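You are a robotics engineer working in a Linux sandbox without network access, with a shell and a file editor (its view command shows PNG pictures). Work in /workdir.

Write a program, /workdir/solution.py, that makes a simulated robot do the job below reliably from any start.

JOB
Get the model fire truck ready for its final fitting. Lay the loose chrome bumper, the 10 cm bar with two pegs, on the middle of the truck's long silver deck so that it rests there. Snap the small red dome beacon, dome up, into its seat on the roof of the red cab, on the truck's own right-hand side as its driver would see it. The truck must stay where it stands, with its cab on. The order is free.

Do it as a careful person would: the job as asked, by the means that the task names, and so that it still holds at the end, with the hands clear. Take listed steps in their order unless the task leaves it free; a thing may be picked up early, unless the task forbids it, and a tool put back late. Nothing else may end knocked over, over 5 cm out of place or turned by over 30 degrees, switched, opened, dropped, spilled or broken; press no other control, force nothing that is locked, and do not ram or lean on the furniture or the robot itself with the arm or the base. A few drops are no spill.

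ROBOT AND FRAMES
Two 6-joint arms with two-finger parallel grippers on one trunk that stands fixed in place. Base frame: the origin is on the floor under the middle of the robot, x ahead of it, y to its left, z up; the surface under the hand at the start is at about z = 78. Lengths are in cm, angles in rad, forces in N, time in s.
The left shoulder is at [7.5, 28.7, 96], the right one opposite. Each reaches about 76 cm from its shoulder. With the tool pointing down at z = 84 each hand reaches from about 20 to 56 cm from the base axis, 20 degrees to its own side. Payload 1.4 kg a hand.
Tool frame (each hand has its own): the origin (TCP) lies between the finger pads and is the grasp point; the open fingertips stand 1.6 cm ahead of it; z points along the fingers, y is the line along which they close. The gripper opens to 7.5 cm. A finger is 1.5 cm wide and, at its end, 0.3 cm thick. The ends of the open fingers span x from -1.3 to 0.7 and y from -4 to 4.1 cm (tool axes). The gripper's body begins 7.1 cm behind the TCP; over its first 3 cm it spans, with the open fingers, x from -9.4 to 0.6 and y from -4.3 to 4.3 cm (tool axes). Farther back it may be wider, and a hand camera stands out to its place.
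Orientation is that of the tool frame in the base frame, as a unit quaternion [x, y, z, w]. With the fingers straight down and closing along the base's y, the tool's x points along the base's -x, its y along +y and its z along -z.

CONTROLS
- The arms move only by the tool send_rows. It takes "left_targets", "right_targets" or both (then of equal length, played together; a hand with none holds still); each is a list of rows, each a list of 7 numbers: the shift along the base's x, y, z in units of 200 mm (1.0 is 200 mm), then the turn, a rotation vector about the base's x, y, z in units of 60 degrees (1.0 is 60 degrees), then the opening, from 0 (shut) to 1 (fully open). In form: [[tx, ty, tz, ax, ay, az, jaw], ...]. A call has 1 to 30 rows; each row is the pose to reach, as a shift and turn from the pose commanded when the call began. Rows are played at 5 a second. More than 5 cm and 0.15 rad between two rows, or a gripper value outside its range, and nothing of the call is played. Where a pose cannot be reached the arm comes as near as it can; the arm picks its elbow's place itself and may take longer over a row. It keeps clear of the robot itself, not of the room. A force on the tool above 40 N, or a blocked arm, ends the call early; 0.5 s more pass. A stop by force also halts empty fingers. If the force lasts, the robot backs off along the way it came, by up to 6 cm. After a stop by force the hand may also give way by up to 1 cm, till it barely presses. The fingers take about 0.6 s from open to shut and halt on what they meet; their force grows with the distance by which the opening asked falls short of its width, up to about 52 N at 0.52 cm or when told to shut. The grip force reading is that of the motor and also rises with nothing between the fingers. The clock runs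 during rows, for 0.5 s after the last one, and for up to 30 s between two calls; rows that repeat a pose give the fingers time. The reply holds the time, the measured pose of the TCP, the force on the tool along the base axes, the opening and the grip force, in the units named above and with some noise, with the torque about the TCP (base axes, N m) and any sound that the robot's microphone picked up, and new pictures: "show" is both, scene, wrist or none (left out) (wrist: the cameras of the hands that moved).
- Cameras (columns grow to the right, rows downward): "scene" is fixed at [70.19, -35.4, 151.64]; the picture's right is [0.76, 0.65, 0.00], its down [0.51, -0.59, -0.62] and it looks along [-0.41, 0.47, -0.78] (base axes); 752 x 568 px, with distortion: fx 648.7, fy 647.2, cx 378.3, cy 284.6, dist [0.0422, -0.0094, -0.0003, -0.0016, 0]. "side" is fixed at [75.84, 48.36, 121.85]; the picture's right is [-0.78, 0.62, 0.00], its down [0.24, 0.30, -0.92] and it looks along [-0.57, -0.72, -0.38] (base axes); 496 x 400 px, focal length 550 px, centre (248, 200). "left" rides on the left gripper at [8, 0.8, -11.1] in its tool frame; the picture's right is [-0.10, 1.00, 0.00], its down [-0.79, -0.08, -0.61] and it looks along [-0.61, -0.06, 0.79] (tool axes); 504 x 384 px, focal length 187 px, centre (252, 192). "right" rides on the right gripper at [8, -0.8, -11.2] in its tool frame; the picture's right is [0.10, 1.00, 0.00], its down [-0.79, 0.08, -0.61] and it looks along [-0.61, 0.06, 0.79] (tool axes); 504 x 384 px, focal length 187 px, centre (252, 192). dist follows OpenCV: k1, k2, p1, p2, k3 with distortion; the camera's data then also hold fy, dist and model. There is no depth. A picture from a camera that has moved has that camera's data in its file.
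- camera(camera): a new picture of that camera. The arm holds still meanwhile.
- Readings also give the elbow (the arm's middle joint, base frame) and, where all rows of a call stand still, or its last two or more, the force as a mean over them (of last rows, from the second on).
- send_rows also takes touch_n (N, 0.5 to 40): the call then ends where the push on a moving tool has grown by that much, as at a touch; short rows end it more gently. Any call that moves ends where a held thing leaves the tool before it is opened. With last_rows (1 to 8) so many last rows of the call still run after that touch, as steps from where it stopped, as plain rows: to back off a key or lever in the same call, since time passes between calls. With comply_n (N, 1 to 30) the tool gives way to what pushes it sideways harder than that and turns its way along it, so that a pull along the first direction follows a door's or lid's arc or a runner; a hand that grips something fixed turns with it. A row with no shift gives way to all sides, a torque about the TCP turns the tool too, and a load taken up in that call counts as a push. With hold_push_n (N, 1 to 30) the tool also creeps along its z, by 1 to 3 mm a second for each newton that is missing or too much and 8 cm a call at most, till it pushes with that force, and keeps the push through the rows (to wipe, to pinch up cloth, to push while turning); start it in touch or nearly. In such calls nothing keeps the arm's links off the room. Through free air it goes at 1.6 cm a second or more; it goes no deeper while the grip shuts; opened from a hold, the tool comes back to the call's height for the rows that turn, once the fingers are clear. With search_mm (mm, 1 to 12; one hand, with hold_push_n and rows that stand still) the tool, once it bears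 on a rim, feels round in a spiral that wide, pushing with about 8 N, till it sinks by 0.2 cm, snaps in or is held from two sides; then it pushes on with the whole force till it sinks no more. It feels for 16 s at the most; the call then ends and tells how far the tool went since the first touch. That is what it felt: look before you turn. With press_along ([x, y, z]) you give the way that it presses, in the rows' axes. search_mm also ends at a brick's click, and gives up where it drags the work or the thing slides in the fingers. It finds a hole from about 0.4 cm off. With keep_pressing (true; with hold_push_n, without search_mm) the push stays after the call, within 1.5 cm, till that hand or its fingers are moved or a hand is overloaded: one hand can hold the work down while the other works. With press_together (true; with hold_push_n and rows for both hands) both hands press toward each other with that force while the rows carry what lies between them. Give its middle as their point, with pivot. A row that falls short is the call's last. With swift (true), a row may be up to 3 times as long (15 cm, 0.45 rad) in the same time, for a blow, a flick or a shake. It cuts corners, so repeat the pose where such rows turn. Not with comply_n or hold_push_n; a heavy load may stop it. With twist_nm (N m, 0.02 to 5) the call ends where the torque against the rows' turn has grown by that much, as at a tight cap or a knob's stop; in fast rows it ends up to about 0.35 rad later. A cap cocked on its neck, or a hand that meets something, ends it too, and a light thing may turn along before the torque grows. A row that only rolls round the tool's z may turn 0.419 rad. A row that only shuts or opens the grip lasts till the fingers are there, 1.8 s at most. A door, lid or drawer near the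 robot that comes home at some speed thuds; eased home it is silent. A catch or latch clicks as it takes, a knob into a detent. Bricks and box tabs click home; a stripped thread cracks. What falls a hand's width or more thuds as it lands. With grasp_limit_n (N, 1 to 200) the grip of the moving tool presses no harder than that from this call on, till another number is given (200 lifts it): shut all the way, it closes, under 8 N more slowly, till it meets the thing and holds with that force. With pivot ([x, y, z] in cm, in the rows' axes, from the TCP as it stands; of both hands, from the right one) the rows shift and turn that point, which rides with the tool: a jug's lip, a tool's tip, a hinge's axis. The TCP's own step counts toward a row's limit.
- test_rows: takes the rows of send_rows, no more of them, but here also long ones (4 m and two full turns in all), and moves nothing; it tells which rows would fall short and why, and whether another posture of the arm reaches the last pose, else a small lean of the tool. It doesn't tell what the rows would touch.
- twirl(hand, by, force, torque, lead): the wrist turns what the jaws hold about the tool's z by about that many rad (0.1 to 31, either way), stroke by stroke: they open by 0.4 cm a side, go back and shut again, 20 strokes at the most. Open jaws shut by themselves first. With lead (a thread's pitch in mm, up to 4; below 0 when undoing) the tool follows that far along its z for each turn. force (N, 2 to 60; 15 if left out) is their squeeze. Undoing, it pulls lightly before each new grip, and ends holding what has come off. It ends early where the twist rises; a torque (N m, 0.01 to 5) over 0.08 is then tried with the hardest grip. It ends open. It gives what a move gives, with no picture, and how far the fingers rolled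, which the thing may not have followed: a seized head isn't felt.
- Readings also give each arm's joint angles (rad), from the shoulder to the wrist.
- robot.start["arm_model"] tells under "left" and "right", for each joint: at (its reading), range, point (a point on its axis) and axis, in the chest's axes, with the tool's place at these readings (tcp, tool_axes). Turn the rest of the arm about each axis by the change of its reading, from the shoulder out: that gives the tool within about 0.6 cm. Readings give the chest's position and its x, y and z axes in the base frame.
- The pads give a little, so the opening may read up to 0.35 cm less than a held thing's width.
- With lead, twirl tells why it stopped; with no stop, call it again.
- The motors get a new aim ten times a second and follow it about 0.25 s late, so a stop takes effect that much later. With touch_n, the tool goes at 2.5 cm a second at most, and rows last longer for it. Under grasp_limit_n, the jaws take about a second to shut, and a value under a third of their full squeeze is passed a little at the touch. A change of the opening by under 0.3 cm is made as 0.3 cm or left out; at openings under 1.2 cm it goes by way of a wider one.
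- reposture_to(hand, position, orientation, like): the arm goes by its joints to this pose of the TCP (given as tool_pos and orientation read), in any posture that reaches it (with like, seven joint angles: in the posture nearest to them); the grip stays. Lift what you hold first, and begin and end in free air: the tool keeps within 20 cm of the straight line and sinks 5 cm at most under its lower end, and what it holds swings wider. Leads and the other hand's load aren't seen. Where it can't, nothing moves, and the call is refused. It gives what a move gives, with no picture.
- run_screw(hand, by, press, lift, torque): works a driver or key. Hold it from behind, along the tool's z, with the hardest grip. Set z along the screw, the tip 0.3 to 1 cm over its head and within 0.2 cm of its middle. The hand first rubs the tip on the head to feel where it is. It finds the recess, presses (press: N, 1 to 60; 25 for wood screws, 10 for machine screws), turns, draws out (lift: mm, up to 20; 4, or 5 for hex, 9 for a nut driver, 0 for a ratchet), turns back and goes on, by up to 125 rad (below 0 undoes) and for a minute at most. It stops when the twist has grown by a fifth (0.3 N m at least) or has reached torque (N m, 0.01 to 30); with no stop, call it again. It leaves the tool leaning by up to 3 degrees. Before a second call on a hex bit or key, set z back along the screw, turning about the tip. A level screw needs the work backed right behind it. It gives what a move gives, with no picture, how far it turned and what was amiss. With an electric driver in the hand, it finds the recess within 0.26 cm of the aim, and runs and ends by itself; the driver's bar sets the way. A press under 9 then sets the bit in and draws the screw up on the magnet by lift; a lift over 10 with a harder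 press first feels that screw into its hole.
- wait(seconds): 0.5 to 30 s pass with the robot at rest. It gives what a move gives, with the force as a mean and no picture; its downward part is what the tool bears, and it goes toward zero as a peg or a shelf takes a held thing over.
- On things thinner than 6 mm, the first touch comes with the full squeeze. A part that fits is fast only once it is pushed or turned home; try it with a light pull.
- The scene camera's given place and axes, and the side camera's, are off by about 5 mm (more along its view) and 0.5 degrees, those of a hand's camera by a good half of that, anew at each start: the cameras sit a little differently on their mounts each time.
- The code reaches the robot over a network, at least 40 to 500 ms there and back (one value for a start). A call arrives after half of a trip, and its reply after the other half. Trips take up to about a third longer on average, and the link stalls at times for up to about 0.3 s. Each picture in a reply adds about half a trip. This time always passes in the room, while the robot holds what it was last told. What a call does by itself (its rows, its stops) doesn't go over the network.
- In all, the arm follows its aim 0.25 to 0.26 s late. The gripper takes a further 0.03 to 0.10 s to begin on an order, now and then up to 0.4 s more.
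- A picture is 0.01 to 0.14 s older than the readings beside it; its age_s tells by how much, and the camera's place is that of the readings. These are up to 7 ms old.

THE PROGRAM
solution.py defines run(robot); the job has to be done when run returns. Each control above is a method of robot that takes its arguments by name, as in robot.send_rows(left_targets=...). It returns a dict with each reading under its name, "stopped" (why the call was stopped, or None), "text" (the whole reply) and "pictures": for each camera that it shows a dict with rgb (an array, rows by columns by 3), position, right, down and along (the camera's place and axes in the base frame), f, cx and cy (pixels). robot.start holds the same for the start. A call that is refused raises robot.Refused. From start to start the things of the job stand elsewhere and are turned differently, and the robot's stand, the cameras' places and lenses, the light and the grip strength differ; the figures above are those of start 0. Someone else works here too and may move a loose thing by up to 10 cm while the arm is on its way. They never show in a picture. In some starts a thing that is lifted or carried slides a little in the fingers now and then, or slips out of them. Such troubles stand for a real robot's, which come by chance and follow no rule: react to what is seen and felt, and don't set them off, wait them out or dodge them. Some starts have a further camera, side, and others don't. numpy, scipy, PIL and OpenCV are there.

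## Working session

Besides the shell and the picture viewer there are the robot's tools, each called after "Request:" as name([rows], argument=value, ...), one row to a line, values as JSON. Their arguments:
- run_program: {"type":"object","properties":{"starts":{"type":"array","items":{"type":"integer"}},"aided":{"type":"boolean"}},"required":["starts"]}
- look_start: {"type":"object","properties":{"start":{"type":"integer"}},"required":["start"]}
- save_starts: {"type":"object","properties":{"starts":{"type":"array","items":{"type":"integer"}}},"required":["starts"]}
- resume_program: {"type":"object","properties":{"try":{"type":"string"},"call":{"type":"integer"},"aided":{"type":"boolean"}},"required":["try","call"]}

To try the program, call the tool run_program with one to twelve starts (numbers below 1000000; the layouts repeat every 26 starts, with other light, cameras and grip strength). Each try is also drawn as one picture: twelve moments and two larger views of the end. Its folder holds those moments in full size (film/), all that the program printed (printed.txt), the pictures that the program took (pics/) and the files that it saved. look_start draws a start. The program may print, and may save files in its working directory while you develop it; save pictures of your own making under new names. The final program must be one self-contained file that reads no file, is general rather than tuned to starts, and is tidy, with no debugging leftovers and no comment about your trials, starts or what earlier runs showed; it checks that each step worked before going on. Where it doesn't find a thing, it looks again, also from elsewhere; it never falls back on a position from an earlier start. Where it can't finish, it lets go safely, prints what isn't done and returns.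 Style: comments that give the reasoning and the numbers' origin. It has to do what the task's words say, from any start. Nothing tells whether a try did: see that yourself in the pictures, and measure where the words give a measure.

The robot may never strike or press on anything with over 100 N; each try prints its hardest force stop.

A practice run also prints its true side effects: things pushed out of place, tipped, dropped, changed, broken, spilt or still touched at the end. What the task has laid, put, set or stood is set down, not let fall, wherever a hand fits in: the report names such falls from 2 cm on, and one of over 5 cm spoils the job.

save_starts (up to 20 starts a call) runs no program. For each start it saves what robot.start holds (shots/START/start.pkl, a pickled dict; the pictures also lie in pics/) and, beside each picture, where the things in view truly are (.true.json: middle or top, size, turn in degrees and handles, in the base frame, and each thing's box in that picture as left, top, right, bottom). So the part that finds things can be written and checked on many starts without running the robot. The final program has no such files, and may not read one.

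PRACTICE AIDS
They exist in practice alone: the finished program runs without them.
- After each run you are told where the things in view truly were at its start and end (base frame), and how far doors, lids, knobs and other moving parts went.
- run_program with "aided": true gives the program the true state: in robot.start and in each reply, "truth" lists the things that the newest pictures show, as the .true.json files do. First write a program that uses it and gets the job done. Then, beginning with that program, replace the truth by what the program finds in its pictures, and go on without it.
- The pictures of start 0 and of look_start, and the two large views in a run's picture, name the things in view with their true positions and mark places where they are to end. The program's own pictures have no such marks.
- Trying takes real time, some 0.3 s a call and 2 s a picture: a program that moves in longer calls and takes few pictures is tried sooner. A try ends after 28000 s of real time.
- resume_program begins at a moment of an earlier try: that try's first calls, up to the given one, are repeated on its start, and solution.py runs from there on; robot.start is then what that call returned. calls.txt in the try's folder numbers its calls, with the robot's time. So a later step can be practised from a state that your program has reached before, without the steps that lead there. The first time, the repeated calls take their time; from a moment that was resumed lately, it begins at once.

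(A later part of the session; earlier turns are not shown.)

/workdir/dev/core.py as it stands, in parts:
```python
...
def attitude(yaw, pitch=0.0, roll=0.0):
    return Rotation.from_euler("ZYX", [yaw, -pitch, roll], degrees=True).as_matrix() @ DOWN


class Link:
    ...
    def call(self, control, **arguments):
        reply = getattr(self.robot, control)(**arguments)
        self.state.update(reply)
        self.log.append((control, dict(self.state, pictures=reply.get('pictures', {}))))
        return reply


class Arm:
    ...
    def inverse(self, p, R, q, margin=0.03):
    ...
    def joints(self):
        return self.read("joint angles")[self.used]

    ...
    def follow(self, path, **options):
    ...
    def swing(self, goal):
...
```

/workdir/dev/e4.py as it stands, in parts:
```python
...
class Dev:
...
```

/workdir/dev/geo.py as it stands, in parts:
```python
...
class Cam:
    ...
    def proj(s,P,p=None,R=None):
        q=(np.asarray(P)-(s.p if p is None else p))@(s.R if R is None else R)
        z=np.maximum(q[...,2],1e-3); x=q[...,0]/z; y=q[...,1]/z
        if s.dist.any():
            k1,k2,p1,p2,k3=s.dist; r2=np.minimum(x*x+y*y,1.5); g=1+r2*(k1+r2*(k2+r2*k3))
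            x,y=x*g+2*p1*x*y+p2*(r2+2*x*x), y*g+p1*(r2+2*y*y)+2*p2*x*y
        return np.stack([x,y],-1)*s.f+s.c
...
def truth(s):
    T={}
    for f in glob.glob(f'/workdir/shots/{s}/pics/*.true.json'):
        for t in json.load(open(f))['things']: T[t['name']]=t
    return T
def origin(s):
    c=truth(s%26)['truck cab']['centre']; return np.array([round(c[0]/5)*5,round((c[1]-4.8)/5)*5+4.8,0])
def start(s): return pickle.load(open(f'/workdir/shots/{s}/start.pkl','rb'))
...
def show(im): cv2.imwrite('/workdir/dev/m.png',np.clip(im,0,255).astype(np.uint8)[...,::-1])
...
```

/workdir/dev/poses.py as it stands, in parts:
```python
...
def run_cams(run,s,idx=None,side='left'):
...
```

```bash
cd /workdir/dev; cat e8.py e12.py e14.py e15.py; cat geo.py poses.py
```

```text
import cv2
def bea(d):
    t=d.truth('roof beacon'); c=d.truth('truck cab')
    if t: print('   beacon',np.array(t['centre'])-d.o,'tilt',t['tilt'],t['foot_top_z'],'cab',c and (np.array(c['centre'])-d.o,c['yaw'],c['tilt']))
    return t and np.array(t['centre'])-d.o
def offc(c):
    im=c.rgb[150:190,225:290].astype(float); r=im[...,0]/(im.sum(-1)+20)
    w=np.clip((r-.5)/.1,0,1); v,u=np.mgrid[150:190,225:290]; uc,vc=(w*u).sum()/w.sum(),(w*v).sum()/w.sum()
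    return uc,vc,[249.4,249.4]
def servo(d,target,R,bump,tol=.05,tolz=.15,n=15):
    a=d.a; off=np.array([.08,-.03,1.14]); p=np.array(target)+off+d.o
    q=a.inverse(p-d.dp+[0,0,.3],R@d.dR.T,a.joints()); way=a.run_up(q,.35); aim=q+np.sign(way)*DEAD_BAND
    for k in range(n):
        a.slide_in(aim,way,2)
        sys.stdout=open('/dev/null','w'); d.look(bump); sys.stdout=sys.__stdout__
        err=a.pose()[0]+d.dp-p
        if np.linalg.norm(err[:2])<tol and abs(err[2])<tolz: break
        aim=a.shifted(aim,-err*(.8 if k<2 else .4))
    print('servo',k,'at',err+target)
def rel(d,tag=''):
    d.link.call('camera',camera='left'); b=d.truth('roof beacon'); k=d.truth('truck cab'); a=d.a
    print(tag,a.read('tool_pos'),a.read('wrist_force'),a.read('gripper_width'),'rel',b and np.array(b['centre'])-k['centre'],b and b['tilt'],'cab',np.array(k['centre'])-d.o,k['tilt'])
def mv(d,v,n=2,jaw=0,**kw):
    r=d.link.call('send_rows',left_targets=[[*(np.array(v)/20*(i+1)/n),0,0,0,jaw] for i in range(n)],**kw)
    if extra(r) or r['stopped']: print(r['stopped'],extra(r))
    return r
def quiet(d,bump):
    sys.stdout=open('/dev/null','w'); c=d.look(bump); sys.stdout=sys.__stdout__; return c
def grab(d,H,R,B,tol=.025):
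    a=d.a; tip=np.array([.35,0,1.6])
    p=B+[0,0,H]-R@tip+d.o-d.dp; Rc=R@d.dR.T
    q=a.inverse(p+[0,0,.3],Rc,a.joints()); way=a.run_up(q,.35); aim=q; gap=2.5
    for k in range(25):
        a.slide_in(aim,way,gaps=(2.5,gap)); c=geo.Cam(d.link.call('camera',camera='left')['pictures']['left'],d.o); uc,vc,e=offc(c); off=(uc-np.mean(e))*.077
        err=a.pose()[0]-p
        if abs(off)<tol and abs(err[2])<.08 and abs(err@R[:,0])<.15 and gap<2: break
        if abs(off)<.1 and k>0: gap=1.6
        step=-err-R[:,1]*(-err@R[:,1])+R[:,1]*np.clip(off,-.3,.3)
        aim=a.shifted(aim,step*(.8 if k<2 else .4))
    p1=a.read('tool_pos')
    r=a.send([a.aim]*2,opening=0); print(k,'err',err,'uv %.1f %.1f'%(uc,vc),'off %.3f'%off,a.read('gripper_width'),a.read('grasp_force'),'drift',a.read('tool_pos')-p1,extra(r)); d.link.call('camera',camera='left'); return bea(d)
def run(robot):
    d=Dev(robot); a=d.a
    try:
        d.o=geo.origin(5); bump=np.array([11.8,-23,79]); a.jaw=0
        d.dp=np.array([-.03,-.42,.26]); d.dR=turn(np.radians([-2.4,-.8,-.32])); off=np.array([.11,-.2,1.71])
        q=a.joints(); way=a.run_up(q,.4); aim=q; sh=np.zeros(3); S=np.array([2.6,.4,88.35])
        for k in range(4):
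            a.slide_in(aim,way); quiet(d,bump); aim=a.shifted(aim,(.7 if k<2 else .4)*(S-(a.pose()[0]+d.dp-d.o-off)))
        for k in range(40):
            r=.36-k*.009; t=k*2.4+PH; v=np.array([r*np.cos(t),r*np.sin(t),-.85])
            rep=a.slide_in(a.shifted(aim,v+sh),way*2,rows=4); quiet(d,bump); b=d.truth('roof beacon'); c=d.truth('truck cab'); sh[:2]=(np.array(c['centre'])-d.o)[:2]
            print(k,v[:2],a.pose()[0]+d.dp-d.o-off-sh-[2.6,.4,0],'rel',np.array(b['centre'])-c['centre']-[2.6,.4,0],b['tilt'],'cab',sh[:2],c['tilt'],extra(rep))
            if 'snap' in rep['text']: break
    finally:
        pickle.dump(d.link.log,open('log.pkl','wb'))
PH=0
import pickle, json, glob, numpy as np, cv2
from scipy.spatial.transform import Rotation as Rot
from scipy.optimize import least_squares
np.set_printoptions(precision=2,suppress=True,linewidth=200)
class Cam:
    def __init__(s,d,shift=(0,0,0)):
        s.rgb=d['rgb']; s.p=np.array(d['position'],float)-np.array(shift,float)
        s.R=Rot.from_matrix(np.array([d['right'],d['down'],d['along']]).T).as_matrix()
        s.f=np.array([d['f'],d.get('fy',d['f'])]); s.c=np.array([d['cx'],d['cy']])-.5
        s.dist=np.array(d.get('dist',np.zeros(5)),float); s.p0=s.p.copy(); s.R0=s.R.copy()
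    def proj(s,P,p=None,R=None):
        q=(np.asarray(P)-(s.p if p is None else p))@(s.R if R is None else R)
        z=np.maximum(q[...,2],1e-3); x=q[...,0]/z; y=q[...,1]/z
        if s.dist.any():
            k1,k2,p1,p2,k3=s.dist; r2=np.minimum(x*x+y*y,1.5); g=1+r2*(k1+r2*(k2+r2*k3))
            x,y=x*g+2*p1*x*y+p2*(r2+2*x*x), y*g+p1*(r2+2*y*y)+2*p2*x*y
        return np.stack([x,y],-1)*s.f+s.c
    def ray(s,uv):
        uv=np.asarray(uv,float); K=np.array([[s.f[0],0,s.c[0]],[0,s.f[1],s.c[1]],[0,0,1]])
        n=cv2.undistortPoints(uv.reshape(-1,1,2),K,s.dist).reshape(uv.shape)
        d=np.concatenate([n,np.ones(n.shape[:-1]+(1,))],-1)@s.R.T
        return d/np.linalg.norm(d,axis=-1,keepdims=True)
    def onz(s,uv,z):
        d=s.ray(uv); return s.p+d*((z-s.p[2])/d[...,2])[...,None]
    def warp(s,P,img=None,interp=cv2.INTER_CUBIC):
        uv=s.proj(P).astype(np.float32); h,w=s.rgb.shape[:2]
        ok=(uv[...,0]>1)&(uv[...,0]<w-2)&(uv[...,1]>1)&(uv[...,1]<h-2)&(((P-s.p)@s.R[:,2])>0)
        return cv2.remap(s.rgb if img is None else img,uv[...,0],uv[...,1],interp),ok
def truth(s):
    T={}
    for f in glob.glob(f'/workdir/shots/{s}/pics/*.true.json'):
        for t in json.load(open(f))['things']: T[t['name']]=t
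    return T
def origin(s):
    c=truth(s%26)['truck cab']['centre']; return np.array([round(c[0]/5)*5,round((c[1]-4.8)/5)*5+4.8,0])
def start(s): return pickle.load(open(f'/workdir/shots/{s}/start.pkl','rb'))
X0,X1,Y0,Y1,RES=-9,45,-70,45,.1
GX,GY=np.meshgrid(np.arange(X0,X1,RES),np.arange(Y0,Y1,RES),indexing='ij')
GRID=np.stack([GX,GY,np.full_like(GX,78.)],-1)
def hp(im,a=1.0,b=8):
    g=np.log(im.astype(np.float32)+12)
    return cv2.GaussianBlur(g,(0,0),a)-cv2.GaussianBlur(g,(0,0),b)

ZMAT=78.26
def heights():
    G=GRID.copy(); G[...,2]=np.where((GX>14.6)&(GY<27.2)&(GY>-49.5),ZMAT,78.); return G
def hit_box(p,P,lo,hi):
    d=P-p; 
    with np.errstate(all='ignore'):
        a=(np.array(lo)-p)/d; b=(np.array(hi)-p)/d
    t0=np.minimum(a,b).max(-1); t1=np.maximum(a,b).min(-1)
    return (t0<t1)&(t0<1)&(t1>0)
def table_mask(c,P,im,ok,bump=None):
    m=ok&(P[...,0]>-6)&~hit_box(c.p,P,[-6,-42,77],[6,-5,85.8])&~hit_box(c.p,P,[-6,-9,77],[6,6.5,88.3])
    m&=(P[...,0]<38)&(P[...,1]<30)&(P[...,1]>-56)
    if bump is not None: m&=np.hypot(P[...,0]-bump[0],P[...,1]-bump[1])>7
    m&=np.hypot(P[...,0]-12,P[...,1]+2.8)>1.8
    g=cv2.GaussianBlur(im.astype(np.float32),(0,0),1.5); v=g.max(-1)
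    if m.sum()<10: return m
    ref=np.percentile(v[m],75)
    bad=(v<.5*ref)|((g[...,0]<1.03*g[...,2])&(g[...,2]<1.3*g[...,0])&((v<.62*ref)|(v>1.35*ref)))
    bad=cv2.morphologyEx(bad.astype(np.uint8),cv2.MORPH_OPEN,np.ones((5,5)))
    return m&~(cv2.dilate(bad,np.ones((13,13)))>0)
def nblur(g,m,s):
    m=m.astype(np.float32); return cv2.GaussianBlur(g*m[...,None],(0,0),s)/(cv2.GaussianBlur(m,(0,0),s)[...,None]+1e-4)
def feat(g,m,a): return nblur(g,m,a)-nblur(g,m,3*a+3)
def align(c,T,TM,levels=((4,8),(2,4),(2,2),(1,1.2)),bump=None,its=6,maxd=1e9):
    H=heights(); L=np.log(c.rgb.astype(np.float32)+12)
    for st,sig in levels:
        P=H[::st,::st]; t=cv2.GaussianBlur(T,(0,0),st*.4)[::st,::st] if st>1 else T
        for it in range(its):
            Ls=L
            g,ok=c.warp(P,Ls)
            if it in (0,3):
                im,_=c.warp(P); m=table_mask(c,P,im,ok,bump)&TM[::st,::st]&(np.linalg.norm(P-c.p,axis=-1)<maxd)
                if m.sum()<300: return -1,m
                ft=feat(t,m,sig/st); me=cv2.erode(m.astype(np.uint8),np.ones((3,3)))>0
                gx=np.gradient(ft,axis=0)[me]/(RES*st); gy=np.gradient(ft,axis=1)[me]/(RES*st); Q=P[me]; ft=ft[me]
            fi=feat(g,m&ok,sig/st)[me]
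            gain=(fi*ft).sum()/(ft*ft).sum(); gain=np.clip(gain,.4,1.6); r=fi-gain*ft
            d=Q-c.p; D=np.zeros((len(Q),3,6)); D[:,:,:3]=np.eye(3)
            for k in range(3): D[:,:,3+k]=np.cross(np.eye(3)[k],d)
            D=D-d[:,:,None]/d[:,2][:,None,None]*D[:,2:3,:]
            J=gain*(gx[:,:,None]*D[:,None,0,:]+gy[:,:,None]*D[:,None,1,:])
            sc=1.5*np.median(abs(r))+1e-5; w=1/(1+((r*r).mean(1)/(3*sc)**2))
            J=J.reshape(-1,6); r=r.reshape(-1); w=np.repeat(w,3)
            A=(J*w[:,None]).T@J; dx=np.linalg.solve(A+1e-6*np.diag(np.diag(A)),J.T@(w*r))
            c.p=c.p+dx[:3]; c.R=Rot.from_rotvec(dx[3:]).as_matrix()@c.R
            if np.abs(D@dx).mean()<.002 and it>0: break
    w=w.reshape(-1,3)
    return float((w*fi*ft).sum()/np.sqrt((w*fi*fi).sum()*(w*ft*ft).sum())),m
def scene_cams():
    T,TM,C=pickle.load(open('/workdir/dev/ortho.pkl','rb')); out=[]
    for s,(p,R,q) in C.items():
        c=Cam(start(s)['pictures']['scene'],origin(s)); c.p,c.R,c.q,c.s=p,R,q,s
        c.bump=np.array(truth(s%26)['chrome bumper']['centre'])-origin(s); out.append(c)
    return out
def plane(x0,x1,y0,y1,z,res):
    a,b=np.meshgrid(np.arange(x0,x1,res),np.arange(y0,y1,res),indexing='ij'); return np.stack([a,b,np.full_like(a,z)],-1)
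def ticks(im,x0,y0,res,step=1,col=(0,255,255)):
    im=np.ascontiguousarray(np.clip(im,0,255).astype(np.uint8)); h,w=im.shape[:2]
    for y in np.arange(np.ceil(y0/step)*step,y0+w*res,step):
        u=int(round((y-y0)/res)); cv2.line(im,(u,0),(u,6),col); cv2.putText(im,f'{y:g}',(u-6,17),0,.35,col)
    for x in np.arange(np.ceil(x0/step)*step,x0+h*res,step):
        v=int(round((x-x0)/res)); cv2.line(im,(0,v),(6,v),col); cv2.putText(im,f'{x:g}',(8,v+4),0,.35,col)
    return im
def show(im): cv2.imwrite('/workdir/dev/m.png',np.clip(im,0,255).astype(np.uint8)[...,::-1])
def hand_align(c,T,TM,bump,tries=((0,0,0),(2,0,0),(-2,0,0),(0,2,0),(0,-2,0),(3,3,0),(-3,3,0),(3,-3,0),(-3,-3,0))):
    best=(-2,c.p,c.R); p0,R0=c.p.copy(),c.R.copy()
    for w in tries:
        c.p=p0.copy(); c.R=Rot.from_rotvec(np.radians(w)).as_matrix()@R0
        try: q,m=align(c,T,TM,((6,14),(4,8),(3,4),(2,2)),bump,its=8,maxd=55)
        except Exception: continue
        if q>best[0]: best=(q,c.p,c.R)
        if q>.85: break
    _,c.p,c.R=best
    c.q,m=align(c,T,TM,((1,1.5),),bump,its=4,maxd=50)
    return c.q
def build(cs):
    H=heights(); S=np.zeros(H.shape,np.float32); W=np.zeros(H.shape[:2],np.float32)
    for c in cs:
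        im,ok=c.warp(H); m=table_mask(c,H,im,ok,c.bump); g=np.log(im.astype(np.float32)+12)
        w=np.minimum(cv2.distanceTransform(m.astype(np.uint8),cv2.DIST_L2,3)/30,1)
        S+=(g-nblur(g,m,40))*w[...,None]; W+=w
    return S/(W[...,None]+1e-6),W>.2
from geo import *
import os
def run_cams(run,s,idx=None,side='left'):
    f=f'/workdir/dev/cams2_{run}_{side}.pkl'
    L=pickle.load(open(f'/workdir/runs/{run}/log.pkl','rb'))
    done=pickle.load(open(f,'rb')) if os.path.exists(f) else {}
    T,TM,_=pickle.load(open('/workdir/dev/ortho.pkl','rb')); o=origin(s); bump=np.array(truth(s%26)['chrome bumper']['centre'])-o
    out={}; dR=np.eye(3)
    for i,e in enumerate(L):
        r=e[1] if isinstance(e,tuple) else e
        if side not in r.get('pictures',{}) or (idx is not None and i not in idx): continue
        c=Cam(r['pictures'][side],o); tcp=np.array(r[side+'_tool_pos'])-o
        if i not in done:
            c.R=dR@c.R; c.p=tcp+dR@(c.p-tcp); hand_align(c,T,TM,bump); done[i]=(c.p,c.R,c.q)
        c.p,c.R,c.q=done[i]; c.state=r
        if c.q>.8: dR=c.R@c.R0.T
        out[i]=c
    pickle.dump(done,open(f,'wb')); return out
```

View /workdir/start0/pics/000_scene.png

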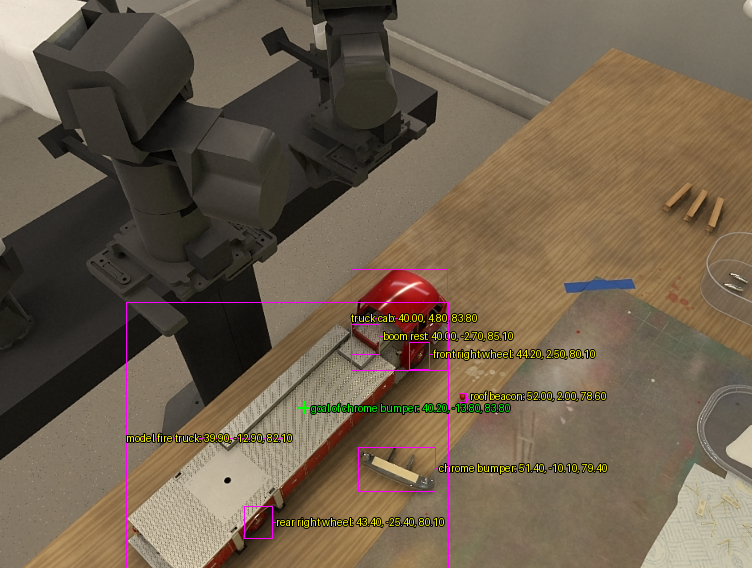

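View /workdir/start0/pics/000_side.png

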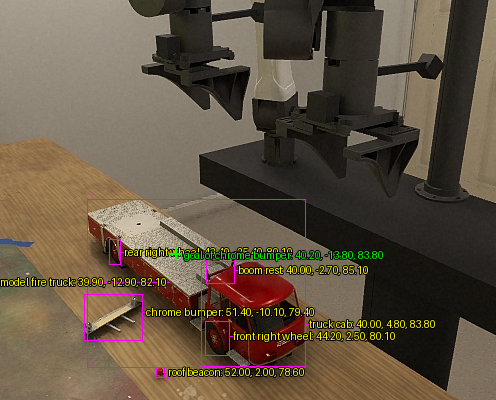

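```bash
cd /workdir/dev; cat p1.py; python3 - <<'E'
from geo import *
for s in range(26):
    T=truth(s); o=origin(s); b=T['chrome bumper']; st=start(s)
    print(s,o,np.array(b['centre'])-o,b['yaw'],b['tilt'],b['size'],'L',st['left_tool_pos'],'R',st['right_tool_pos'])
print(json.dumps(T['chrome bumper']))
E
```

```text
from kin import *
import pickle
np.set_printoptions(precision=2,suppress=True,linewidth=200)
d=pickle.load(open('../shots/0/start.pkl','rb')); K={h:Kin(d,h) for h in ('left','right')}
def pts(h,w):
    P=[]
    for z,x0,x1,t in ((1.6,-.1,.7,.3),(0,-1.3,.7,.6),(-2.5,-3,.7,1.4),(-5,-7,.7,2.2)):
        for x in np.linspace(x0,x1,4):
            for s in (-1,1): P.append([x,s*(w/2+t),z,0])
    for x in np.linspace(-9.4,.6,5):
        for y in (-4.3,0,4.3): P.append([x,y,-7.1,0])
    for x in (0,3,6): P.append([x,0,-13,.7])
    P.append([8.6,.8 if h=='left' else -.8,-11.9,1.7])
    return np.array(P)
BOX=np.array([[[-5,-5.6,78],[5,5.6,87.6]],[[-5,-40.4,78],[5,-5,84]],[[-2.2,-8,78],[2.2,-5,86.5]],[[-5,-28,78],[-2.5,-8,85.4]]])
def clear(h,p,R,o,w):
    P=pts(h,w); Q=P[:,:3]@R.T+p-o
    dd=np.maximum(np.maximum(BOX[:,None,0]-Q,Q-BOX[:,None,1]),0)
    return (np.linalg.norm(dd,axis=-1)-P[:,3]).min()
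for cab,b in (((40,4.8),(52,2)),((40,14.8),(52,12)),((45,9.8),(57,7)),((45,14.8),(57,12)),((50,14.8),(62,12))):
    o=np.array([*cab,0]); print(cab,b)
    for h in ('left',):
      for yaw in range(-150,121,15):
        best=[]
        for pitch in range(-15,50,5):
            for roll in sorted(range(-30,31,5),key=abs):
                R=ori(yaw,pitch,roll); p=np.array([*b,78.3])-R@[.3,0,1.6]
                c=clear(h,p,R,o,2.5)
                if c<1.5: continue
                k=K[h]; 
                if np.hypot(*(p+R@[-4.4,0,-20]-k.pt[0])[:2])>58: continue
                q,e=k.ik(p,R,np.array([.4,1.2,.6,1.1,1.57,np.clip(np.radians(yaw+20),-2,2)]))
                if e<.05 and q[2]>.45 and (np.minimum(q-k.rng[:,0],k.rng[:,1]-q)>.08).all(): best.append((abs(roll)+.2*abs(pitch),pitch,roll,round(c,1),q)); break
        if best: print('  ',h,yaw,*min(best,key=lambda t:t[0])[1:])
0 [40.   4.8  0. ] [ 11.4 -14.9  79.4] 105.0 2 [3.7, 9.6, 2.5] L [25.9, 8.27, 98.76] R [28.38, -17.44, 102.78]
1 [45.   9.8  0. ] [ 11.3 -19.2  79.2] 9.0 0 [3.7, 9.6, 2.5] L [30.57, 13.09, 98.81] R [29.88, -14.64, 98.68]
2 [40.   9.8  0. ] [ 12.1 -17.4  79.4] 147.0 3 [3.7, 9.6, 2.5] L [31.23, 11.52, 98.8] R [27.07, -45.36, 98.38]
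3 [40.   9.8  0. ] [ 11.8 -15.6  79.4] -123.0 3 [3.7, 9.6, 2.5] L [25.05, 10.66, 102.75] R [30.31, -13.95, 98.71]
4 [45.   9.8  0. ] [ 10.9 -34.6  79.2] 24.0 0 [3.7, 9.6, 2.5] L [31.15, 12.32, 98.79] R [25.94, -46.84, 98.78]
5 [40.  14.8  0. ] [ 11.8 -23.   79.4] 76.0 2 [3.7, 9.6, 2.5] L [29.31, 15.99, 98.71] R [28.19, -43.42, 98.23]
6 [45.   9.8  0. ] [ 13.6 -36.4  79.3] -3.0 2 [3.7, 9.6, 2.5] L [26.12, 7.9, 98.86] R [25.72, -46.87, 98.59]
7 [45.  14.8  0. ] [ 11.9 -14.5  79.4] -93.0 2 [3.7, 9.6, 2.5] L [31.34, 23.83, 101.3] R [28.65, -42.84, 98.43]
8 [45.   9.8  0. ] [ 12.3 -15.   79.2] -8.0 0 [3.7, 9.6, 2.5] L [28.57, 17.38, 98.72] R [31.78, -10.84, 98.78]
9 [40.  14.8  0. ] [ 12.1 -26.8  79.4] 139.0 3 [3.7, 9.6, 2.5] L [29.47, 15.43, 102.46] R [27.99, -43.79, 98.47]
10 [45.   9.8  0. ] [ 12.3 -19.8  79.3] 146.0 5 [3.7, 9.6, 2.5] L [29.86, 14.52, 98.73] R [26.88, -45.72, 98.63]
11 [40.  14.8  0. ] [ 11.5 -34.1  79.2] -30.0 0 [3.7, 9.6, 2.5] L [27.8, 18.39, 102.8] R [27.85, -44.48, 98.44]
12 [45.   9.8  0. ] [  9.3 -32.8  79.2] 10.0 0 [3.7, 9.6, 2.5] L [29.55, 15.29, 98.71] R [26.05, -46.74, 98.69]
13 [40.   9.8  0. ] [ 10.1 -15.9  79.2] 161.0 0 [3.7, 9.6, 2.5] L [30.06, 14.16, 98.75] R [27.02, -45.05, 98.57]
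14 [45.   9.8  0. ] [ 11.1 -36.6  79.2] -155.0 0 [3.7, 9.6, 2.5] L [25.88, 8.15, 102.85] R [25.78, -46.9, 98.64]
15 [40.   4.8  0. ] [ 12.4 -18.1  79.3] 148.0 5 [3.7, 9.6, 2.5] L [31.01, 11.64, 98.75] R [28.53, -17.31, 98.71]
16 [45.   9.8  0. ] [ 12.  -30.6  79.4] -149.0 3 [3.7, 9.6, 2.5] L [31.01, 12.46, 98.77] R [26.3, -46.58, 98.53]
17 [50.  14.8  0. ] [ 12.8 -27.1  79.2] 173.0 0 [3.7, 9.6, 2.5] L [29.54, 15.28, 98.75] R [27.6, -44.17, 98.48]
18 [40.   9.8  0. ] [ 12.4 -30.3  79.4] 152.0 4 [3.7, 9.6, 2.5] L [30.63, 13.08, 98.8] R [25.95, -46.26, 100.92]
19 [40.   4.8  0. ] [ 11.6 -34.2  79.2] -173.0 0 [3.7, 9.6, 2.5] L [31.15, 11.77, 98.79] R [23.89, -48.88, 98.64]
20 [45.  14.8  0. ] [ 11.6 -34.1  79.4] 124.0 2 [3.7, 9.6, 2.5] L [30.16, 13.87, 98.76] R [27.34, -44.59, 98.6]
21 [45.  14.8  0. ] [ 13.5 -30.   79.3] 5.0 2 [3.7, 9.6, 2.5] L [33.44, 21.2, 98.71] R [27.6, -44.2, 98.44]
22 [45.   9.8  0. ] [ 11.7 -25.8  79.4] -63.0 3 [3.7, 9.6, 2.5] L [29.45, 15.32, 98.76] R [26.59, -45.98, 98.49]
23 [45.  14.8  0. ] [ 12.4 -34.6  79.2] 20.0 0 [3.7, 9.6, 2.5] L [28.85, 16.75, 102.76] R [27.44, -44.6, 98.54]
24 [40.  14.8  0. ] [ 13.1 -31.3  79.3] -5.0 2 [3.7, 9.6, 2.5] L [33.47, 20.98, 98.72] R [27.73, -44.05, 98.4]
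25 [40.   4.8  0. ] [ 11.7 -22.9  79.4] -110.0 2 [3.7, 9.6, 2.5] L [31.47, 10.86, 98.77] R [24.89, -47.93, 101.44]
{"name": "chrome bumper", "centre": [51.7, -18.1, 79.4], "size": [3.7, 9.6, 2.5], "yaw": -110.0, "tilt": 2, "foot_top_z": [78.0, 80.8], "box": [131, 210, 151, 230]}
```

```bash
cd /workdir/dev; cat > e16.py <<'E'
def run(robot):
    L=Dev(robot,'left'); link=L.link; A={'left':L.a,'right':Arm(link,'right')}
    c=L.truth('truck cab')['centre']; o=np.array([round(c[0]/5)*5,round((c[1]-4.8)/5)*5+4.8,0]); b=np.array(L.truth('chrome bumper')['centre'])-o
    def go(h,p,R,pic=True,base=False):
        a=A[h]; q=a.inverse(np.array(p)+(0 if base else o),R,a.joints())
        if q is None: print('unreach',h,p); return
        a.follow(a.swing(q))
        if pic: link.call('camera',camera=h); print(len(link.log)-1,h,p)
    try:
        go('right',[22,-42,100],attitude(-30),False,True)
        for yaw in (0,-30,-60,-90,-120):
            for p,pitch in (([2.6,.4,91],0),([2.6,.4,92],25),([6,-3,96],10)): go('left',p,attitude(yaw,pitch))
        go('left',[12,-3,94],attitude(-90,10)); go('left',[13,-3,84],attitude(-90,10)); go('left',[12,-3,94],attitude(-90,10),False)
        for yaw in (30,60,90):
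            for p,pitch in (([2.6,.4,91],0),([2.6,.4,92],20),([6,-3,96],10)): go('left',p,attitude(yaw,pitch))
        go('left',[12,-3,94],attitude(80,0)); go('left',[13,-3,84],attitude(80,0)); go('left',[12,-3,96],attitude(80,0),False)
        go('left',[22,42,100],attitude(30),False,True)
        for yaw in (0,-45,-90,45,90):
            go('right',[b[0],b[1],94],attitude(yaw))
            if abs(yaw)>50: go('right',[b[0],b[1],84],attitude(yaw))
            else: go('right',[b[0]+2,b[1],87],attitude(yaw))
            go('right',[b[0],b[1],94],attitude(yaw),False)
        for yaw in (90,45,0,-45,-90): go('right',[0,-19,90],attitude(yaw))
    finally:
        pickle.dump(link.log,open('log.pkl','wb'))
E
cat core.py e4.py e16.py > ../solution.py
```

```text
(no output)
```

Request:
run_program(starts=[9], aided=true)

```text
start 9: the program ran to its end; ended at 90 s after 63 calls; force stops 0; side effects: none; picture: runs/032_start9/film.png
truly, at the start (base frame, cm): chrome bumper middle [52.1, -12.0, 79.4], turned 139.0 degrees; truck deck top [40.2, -3.8, 83.8], turned -90.0 degrees; truck cab middle [40.0, 14.8, 83.8], turned -90.0 degrees; boom rest middle [40.0, 7.3, 85.1], turned -90.0 degrees; front left wheel middle [35.8, 12.5, 80.1], turned to -0.0 degrees (shut 0.0, open 360.0); front right wheel middle [44.2, 12.5, 80.1], turned to -0.0 degrees (shut 0.0, open 360.0); model fire truck middle [39.9, -2.9, 82.1], turned -90.0 degrees; roof beacon middle [52.0, 12.0, 78.6], turned -90.0 degrees; rear left wheel middle [36.5, -15.4, 80.1], turned to -0.0 degrees (shut 0.0, open 360.0); rear right wheel middle [43.4, -15.4, 80.1], turned to -0.0 degrees (shut 0.0, open 360.0); wax tin middle [60.5, -43.0, 78.7], turned -90.0 degrees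; cement brush middle [59.5, -61.1, 78.3], turned -92.0 degrees; wide paint brush middle [63.0, -61.2, 78.4], turned -86.0 degrees
truly, at the end (base frame, cm): chrome bumper middle [52.1, -12.0, 79.4], turned 139.0 degrees; truck deck top [39.4, -2.7, 83.8], turned -93.0 degrees; truck cab middle [40.1, 15.8, 83.8], turned -93.0 degrees; model fire truck middle [39.2, -1.8, 82.1], turned -93.0 degrees; boom rest middle [39.7, 8.4, 85.1], turned -93.0 degrees; rear right wheel middle [42.1, -14.5, 80.1], turned to -8.2 degrees (shut 0.0, open 360.0); front right wheel middle [44.2, 13.4, 80.1], turned to -13.4 degrees (shut 0.0, open 360.0); roof beacon middle [52.0, 12.0, 78.6], turned -90.0 degrees; putty stick middle [77.6, -13.6, 78.4], turned -90.0 degrees; plastic offcut middle [78.4, -14.4, 78.3], turned -90.0 degrees; cocktail stick middle [77.1, -20.2, 78.4], turned -90.0 degrees; ladder bracket middle [81.4, 1.6, 78.5], turned 63.0 degrees; ladder bracket middle [81.3, 3.9, 78.5], turned -98.0 degrees; ladder bracket middle [81.0, 7.6, 78.5], turned 129.0 degrees
truly, parts that move: front left wheel turns from 0 (shut) to 360 (open) degrees: -0 at the start, -34.2 to -0 on the way, -34.2 at the end; front right wheel turns from 0 (shut) to 360 (open) degrees: -0 at the start, -13.4 to -0 on the way, -13.4 at the end; rear left wheel turns from 0 (shut) to 360 (open) degrees: -0 at the start, -26.5 to -0 on the way, -26.5 at the end; rear right wheel turns from 0 (shut) to 360 (open) degrees: -0 at the start, -8.2 to -0 on the way, -8.2 at the end
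2 left [2.6, 0.4, 91]
4 left [2.6, 0.4, 92]
6 left [6, -3, 96]
8 left [2.6, 0.4, 91]
10 left [2.6, 0.4, 92]
12 left [6, -3, 96]
14 left [2.6, 0.4, 91]
16 left [2.6, 0.4, 92]
18 left [6, -3, 96]
20 left [2.6, 0.4, 91]
22 left [2.6, 0.4, 92]
24 left [6, -3, 96]
26 left [2.6, 0.4, 91]
28 left [2.6, 0.4, 92]
unreach left [6, -3, 96]
unreach left [12, -3, 94]
30 left [13, -3, 84]
unreach left [12, -3, 94]
32 left [2.6, 0.4, 91]
34 left [2.6, 0.4, 92]
36 left [6, -3, 96]
38 left [2.6, 0.4, 91]
40 left [2.6, 0.4, 92]
42 left [6, -3, 96]
44 left [2.6, 0.4, 91]
46 left [2.6, 0.4, 92]
unreach left [6, -3, 96]
unreach left [12, -3, 94]
48 left [13, -3, 84]
unreach left [12, -3, 96]
unreach right [np.float64(12.100000000000001), np.float64(-26.8), 94]
unreach right [np.float64(14.100000000000001), np.float64(-26.8), 87]
unreach right [np.float64(12.100000000000001), np.float64(-26.8), 94]
unreach right [np.float64(12.100000000000001), np.float64(-26.8), 94]
unreach right [np.float64(14.100000000000001), np.float64(-26.8), 87]
unreach right [np.float64(12.100000000000001), np.float64(-26.8), 94]
unreach right [np.float64(12.100000000000001), np.float64(-26.8), 94]
51 right [np.float64(12.100000000000001), np.float64(-26.8), 84]
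unreach right [np.float64(12.100000000000001), np.float64(-26.8), 94]
unreach right [np.float64(12.100000000000001), np.float64(-26.8), 94]
unreach right [np.float64(14.100000000000001), np.float64(-26.8), 87]
unreach right [np.float64(12.100000000000001), np.float64(-26.8), 94]
unreach right [np.float64(12.100000000000001), np.float64(-26.8), 94]
54 right [np.float64(12.100000000000001), np.float64(-26.8), 84]
unreach right [np.float64(12.100000000000001), np.float64(-26.8), 94]
56 right [0, -19, 90]
58 right [0, -19, 90]
60 right [0, -19, 90]
62 right [0, -19, 90]
unreach right [0, -19, 90]
```

```bash
cd /workdir/dev; python3 - <<'E'
from poses import *
L=pickle.load(open('../runs/032_start9/log.pkl','rb'))
last=None
for i,(c,r) in enumerate(L):
    t={x['name']:x for x in r['truth']}.get('truck cab')
    if t and c=='camera' and (t['centre'],t['yaw'])!=last: print(i,t['centre'],t['yaw']); last=(t['centre'],t['yaw'])
C=run_cams('032_start9',9)
print([(i,round(c.q,2)) for i,c in C.items()])
C2=run_cams('032_start9',9,side='right')
print([(i,round(c.q,2)) for i,c in C2.items()])
ims=[cv2.putText(cv2.resize(c.rgb,None,fx=.5,fy=.5,interpolation=cv2.INTER_AREA),str(i),(2,14),0,.5,(255,255,0)) for i,c in list(C.items())+list(C2.items())]
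while len(ims)%5: ims.append(ims[0]*0)
show(np.vstack([np.hstack(ims[i:i+5]) for i in range(0,len(ims),5)]))
E
```

```text
2 [40.0, 14.8, 83.8] -90.0
56 [40.1, 15.8, 83.8] -93.0
[(2, 0.95), (4, 0.94), (6, 0.94), (8, 0.94), (10, 0.92), (12, 0.94), (14, 0.95), (16, 0.93), (18, 0.96), (20, 0.96), (22, 0.94), (24, 0.97), (26, 0.96), (28, 0.94), (30, 0.79), (32, 0.92), (34, 0.92), (36, 0.95), (38, 0.96), (40, 0.95), (42, 0.96), (44, 0.96), (46, 0.94), (48, 0.94)]
[(51, 0.89), (54, 0.25), (56, 0.86), (58, 0.82), (60, 0.89), (62, 0.83)]
```

View /workdir/dev/m.png

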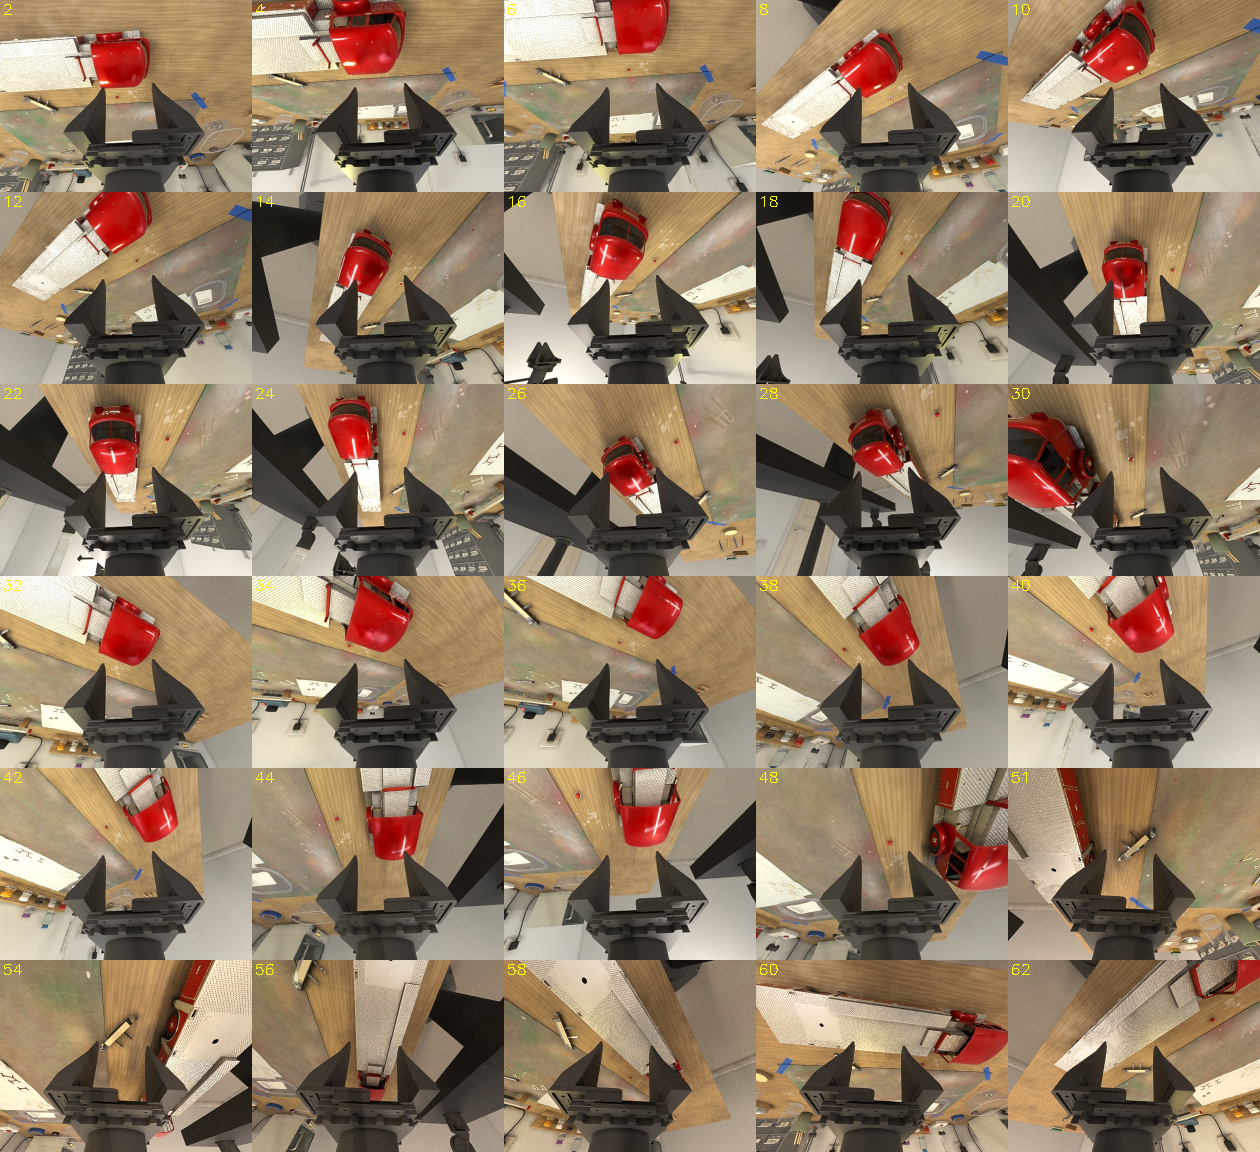

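```bash
cd /workdir/dev; python3 - <<'E'
from poses import *
C=run_cams('032_start9',9)
ims=[]
for i in (2,4,10,16,22,34):
    c=C[i]; u,v=c.proj([0,0,85.5]); u=int(np.clip(u-100,0,304)); v=int(np.clip(v-90,0,204))
    ims.append(cv2.resize(c.rgb[v:v+180,u:u+200],None,fx=2.2,fy=2.2,interpolation=cv2.INTER_CUBIC))
show(np.vstack([np.hstack(ims[:3]),np.hstack(ims[3:])]))
E
```

```text
(no output)
```

View /workdir/dev/m.png

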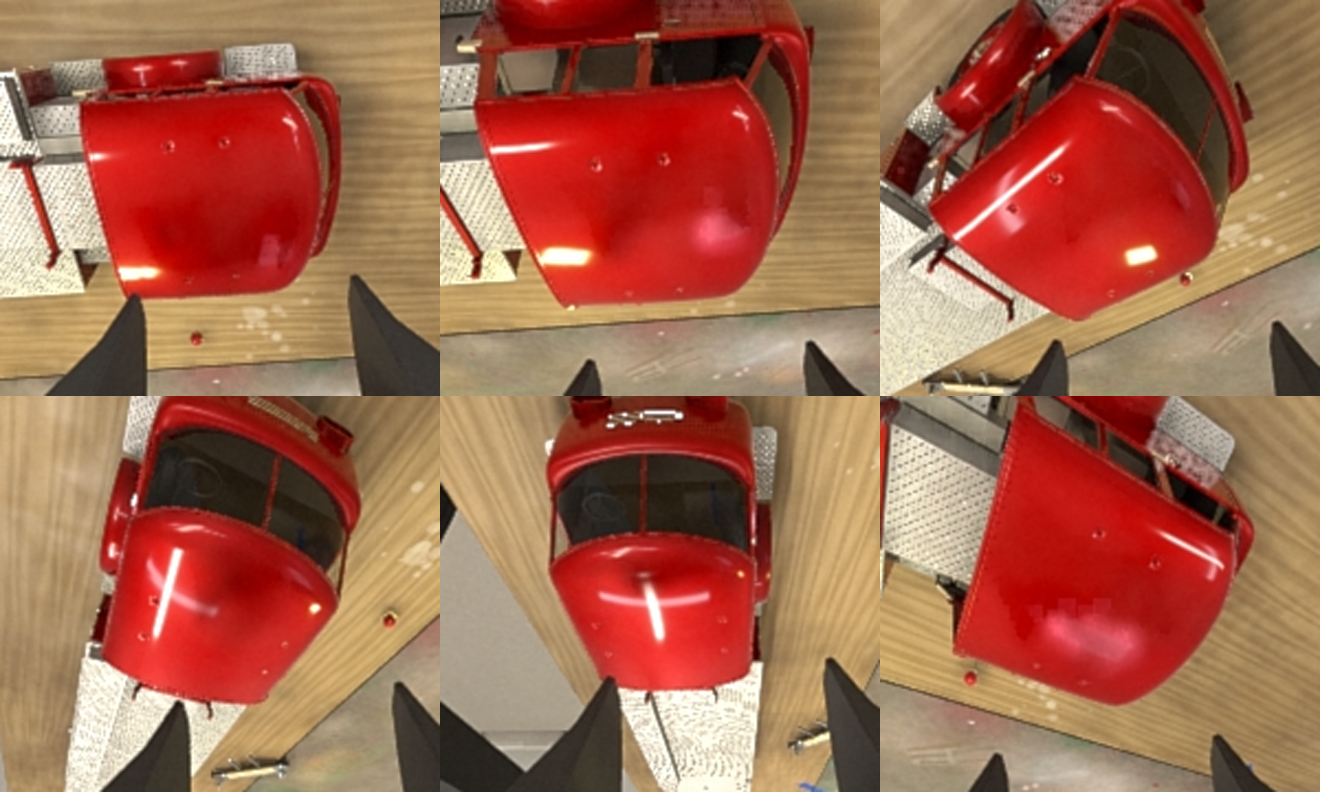

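```bash
cd /workdir/dev; cat > r1.py <<'E'
from poses import *
V=[c for i,c in run_cams('032_start9',9).items() if c.q>.9]
V+=[c for i,c in run_cams('015_start5',5,(3,5,7,9,11)).items() if c.q>.85]
V+=[c for i,c in run_cams('005_start0',0,(1,2,3,4,5,6,7)).items() if c.q>.85]
for c in V:
    im=c.rgb.astype(np.float32); c.d=cv2.GaussianBlur(im[...,0]-im[...,1],(0,0),.6); c.v=cv2.GaussianBlur(im.max(-1),(0,0),.6)
def roof(par):
    t=np.linspace(0,np.pi/2,12); P=[]
    for z,w,yr,yc,yf,n,dz in par.reshape(-1,7):
        x=np.r_[w,w*np.cos(t)**(2/n)]; y=np.r_[yr,yc+(yf-yc)*np.sin(t)**(2/n)]
        P.append(np.c_[x,y,z+dz*y])
    P=np.nan_to_num(np.vstack(P)); return np.vstack([P,P*[-1,1,1]])
def outline(c,P,step=3):
    uv=c.proj(P); h=cv2.convexHull(uv.astype(np.float32),returnPoints=False)[:,0]; a,b=h,np.roll(h,-1)
    L=np.linalg.norm(uv[b]-uv[a],axis=1); s=np.r_[0,np.cumsum(L)]; k=np.arange(step/2,s[-1],step); j=np.searchsorted(s,k)-1; f=(k-s[j])/L[j]
    d=(uv[b]-uv[a])[j]/L[j,None]; n=np.c_[d[:,1],-d[:,0]]
    return a[j],b[j],f,n
def meas(c,uv,n,R):
    t=np.arange(-R-1,R+1.01,.5); S=(uv[:,None]+t[None,:,None]*n[:,None]).astype(np.float32)
    pr=cv2.remap(c.d,S[...,0],S[...,1],cv2.INTER_CUBIC); g=pr[:,:-2]-pr[:,2:]; t=t[1:-1]
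    k=np.argmax((g*np.exp(-.5*(t/R)**2))[:,1:-1],1)+1; i=np.arange(len(k)); a,b,cc=g[i,k-1],g[i,k],g[i,k+1]
    off=t[k]+.5*np.clip(.5*(a-cc)/np.minimum(a-2*b+cc,-1e-3),-1,1)
    h,w=c.d.shape; ok=(b>14)&(uv[:,0]>6)&(uv[:,0]<w-6)&(uv[:,1]>6)&(uv[:,1]<h-6)
    return off,ok
if __name__=='__main__':
    par0=np.array([[85.9,4.1,-4.6,2.4,4.4,2.8,0],[86.7,3.9,-4.55,2.2,4.2,2.8,0],[87.2,3.2,-4.5,1.6,3.4,2.6,0],[87.5,1.6,-4.4,.5,1.8,2.2,0]]).ravel(); par=par0.copy()
    sig=np.tile([.5,.5,.5,1,.5,.6,.02],4)
    for R in (6,5,4,3,3,2,2,2,2,2):
        P=roof(par); D=[]
        for c in V:
            a,b,f,n=outline(c,P); uv=c.proj(P[a]*(1-f[:,None])+P[b]*f[:,None]); off,ok=meas(c,uv,n,R)
            D.append((c,a[ok],b[ok],f[ok,None],n[ok],(uv+off[:,None]*n)[ok]))
        def res(p):
            P=roof(p); return np.concatenate([((c.proj(P[a]*(1-f)+P[b]*f)-e)*n).sum(1) for c,a,b,f,n,e in D]+[(p-par0)/sig,(p-par)/sig*6])
        s=least_squares(res,par,loss='cauchy',f_scale=R*.25,max_nfev=8); par=s.x; print(R,len(s.fun),np.median(abs(s.fun)))
    print(np.round(par.reshape(-1,7),3).tolist()); pickle.dump(par,open('roof.pkl','wb'))
    print([round(float(np.median(abs(((c.proj(P[a]*(1-f)+P[b]*f)-e)*n).sum(1)))),2) for c,a,b,f,n,e in D])
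    ims=[]
    for c in [V[i] for i in (0,1,4,7,10,15)]:
        u,v=c.proj([0,0,86.5]); u=int(np.clip(u-75,0,354)); v=int(np.clip(v-65,0,254))
        im=cv2.resize(c.rgb[v:v+130,u:u+150],None,fx=3,fy=3,interpolation=cv2.INTER_CUBIC)
        a,b,f,n=outline(c,P); 
        for x in c.proj(P[a]*(1-f[:,None])+P[b]*f[:,None]): cv2.circle(im,tuple(np.round((x-[u,v]+.5)*3-.5).astype(int)),1,(0,255,255),-1)
        ims.append(im)
    show(np.vstack([np.hstack(ims[:3]),np.hstack(ims[3:])]))
E
python3 r1.py
```

```text
Traceback (most recent call last):
  File "/workdir/dev/r1.py", line 31, in <module>
    a,b,f,n=outline(c,P); uv=c.proj(P[a]*(1-f[:,None])+P[b]*f[:,None]); off,ok=meas(c,uv,n,R)
                                                                               ~~~~^^^^^^^^^^
  File "/workdir/dev/r1.py", line 20, in meas
    pr=cv2.remap(c.d,S[...,0],S[...,1],cv2.INTER_CUBIC); g=pr[:,:-2]-pr[:,2:]; t=t[1:-1]
cv2.error: OpenCV(4.12.0) /io/opencv/modules/imgproc/src/imgwarp.cpp:1713: error: (-215:Assertion failed) dst.cols < SHRT_MAX && dst.rows < SHRT_MAX && src.cols < SHRT_MAX && src.rows < SHRT_MAX in function 'remap'
```

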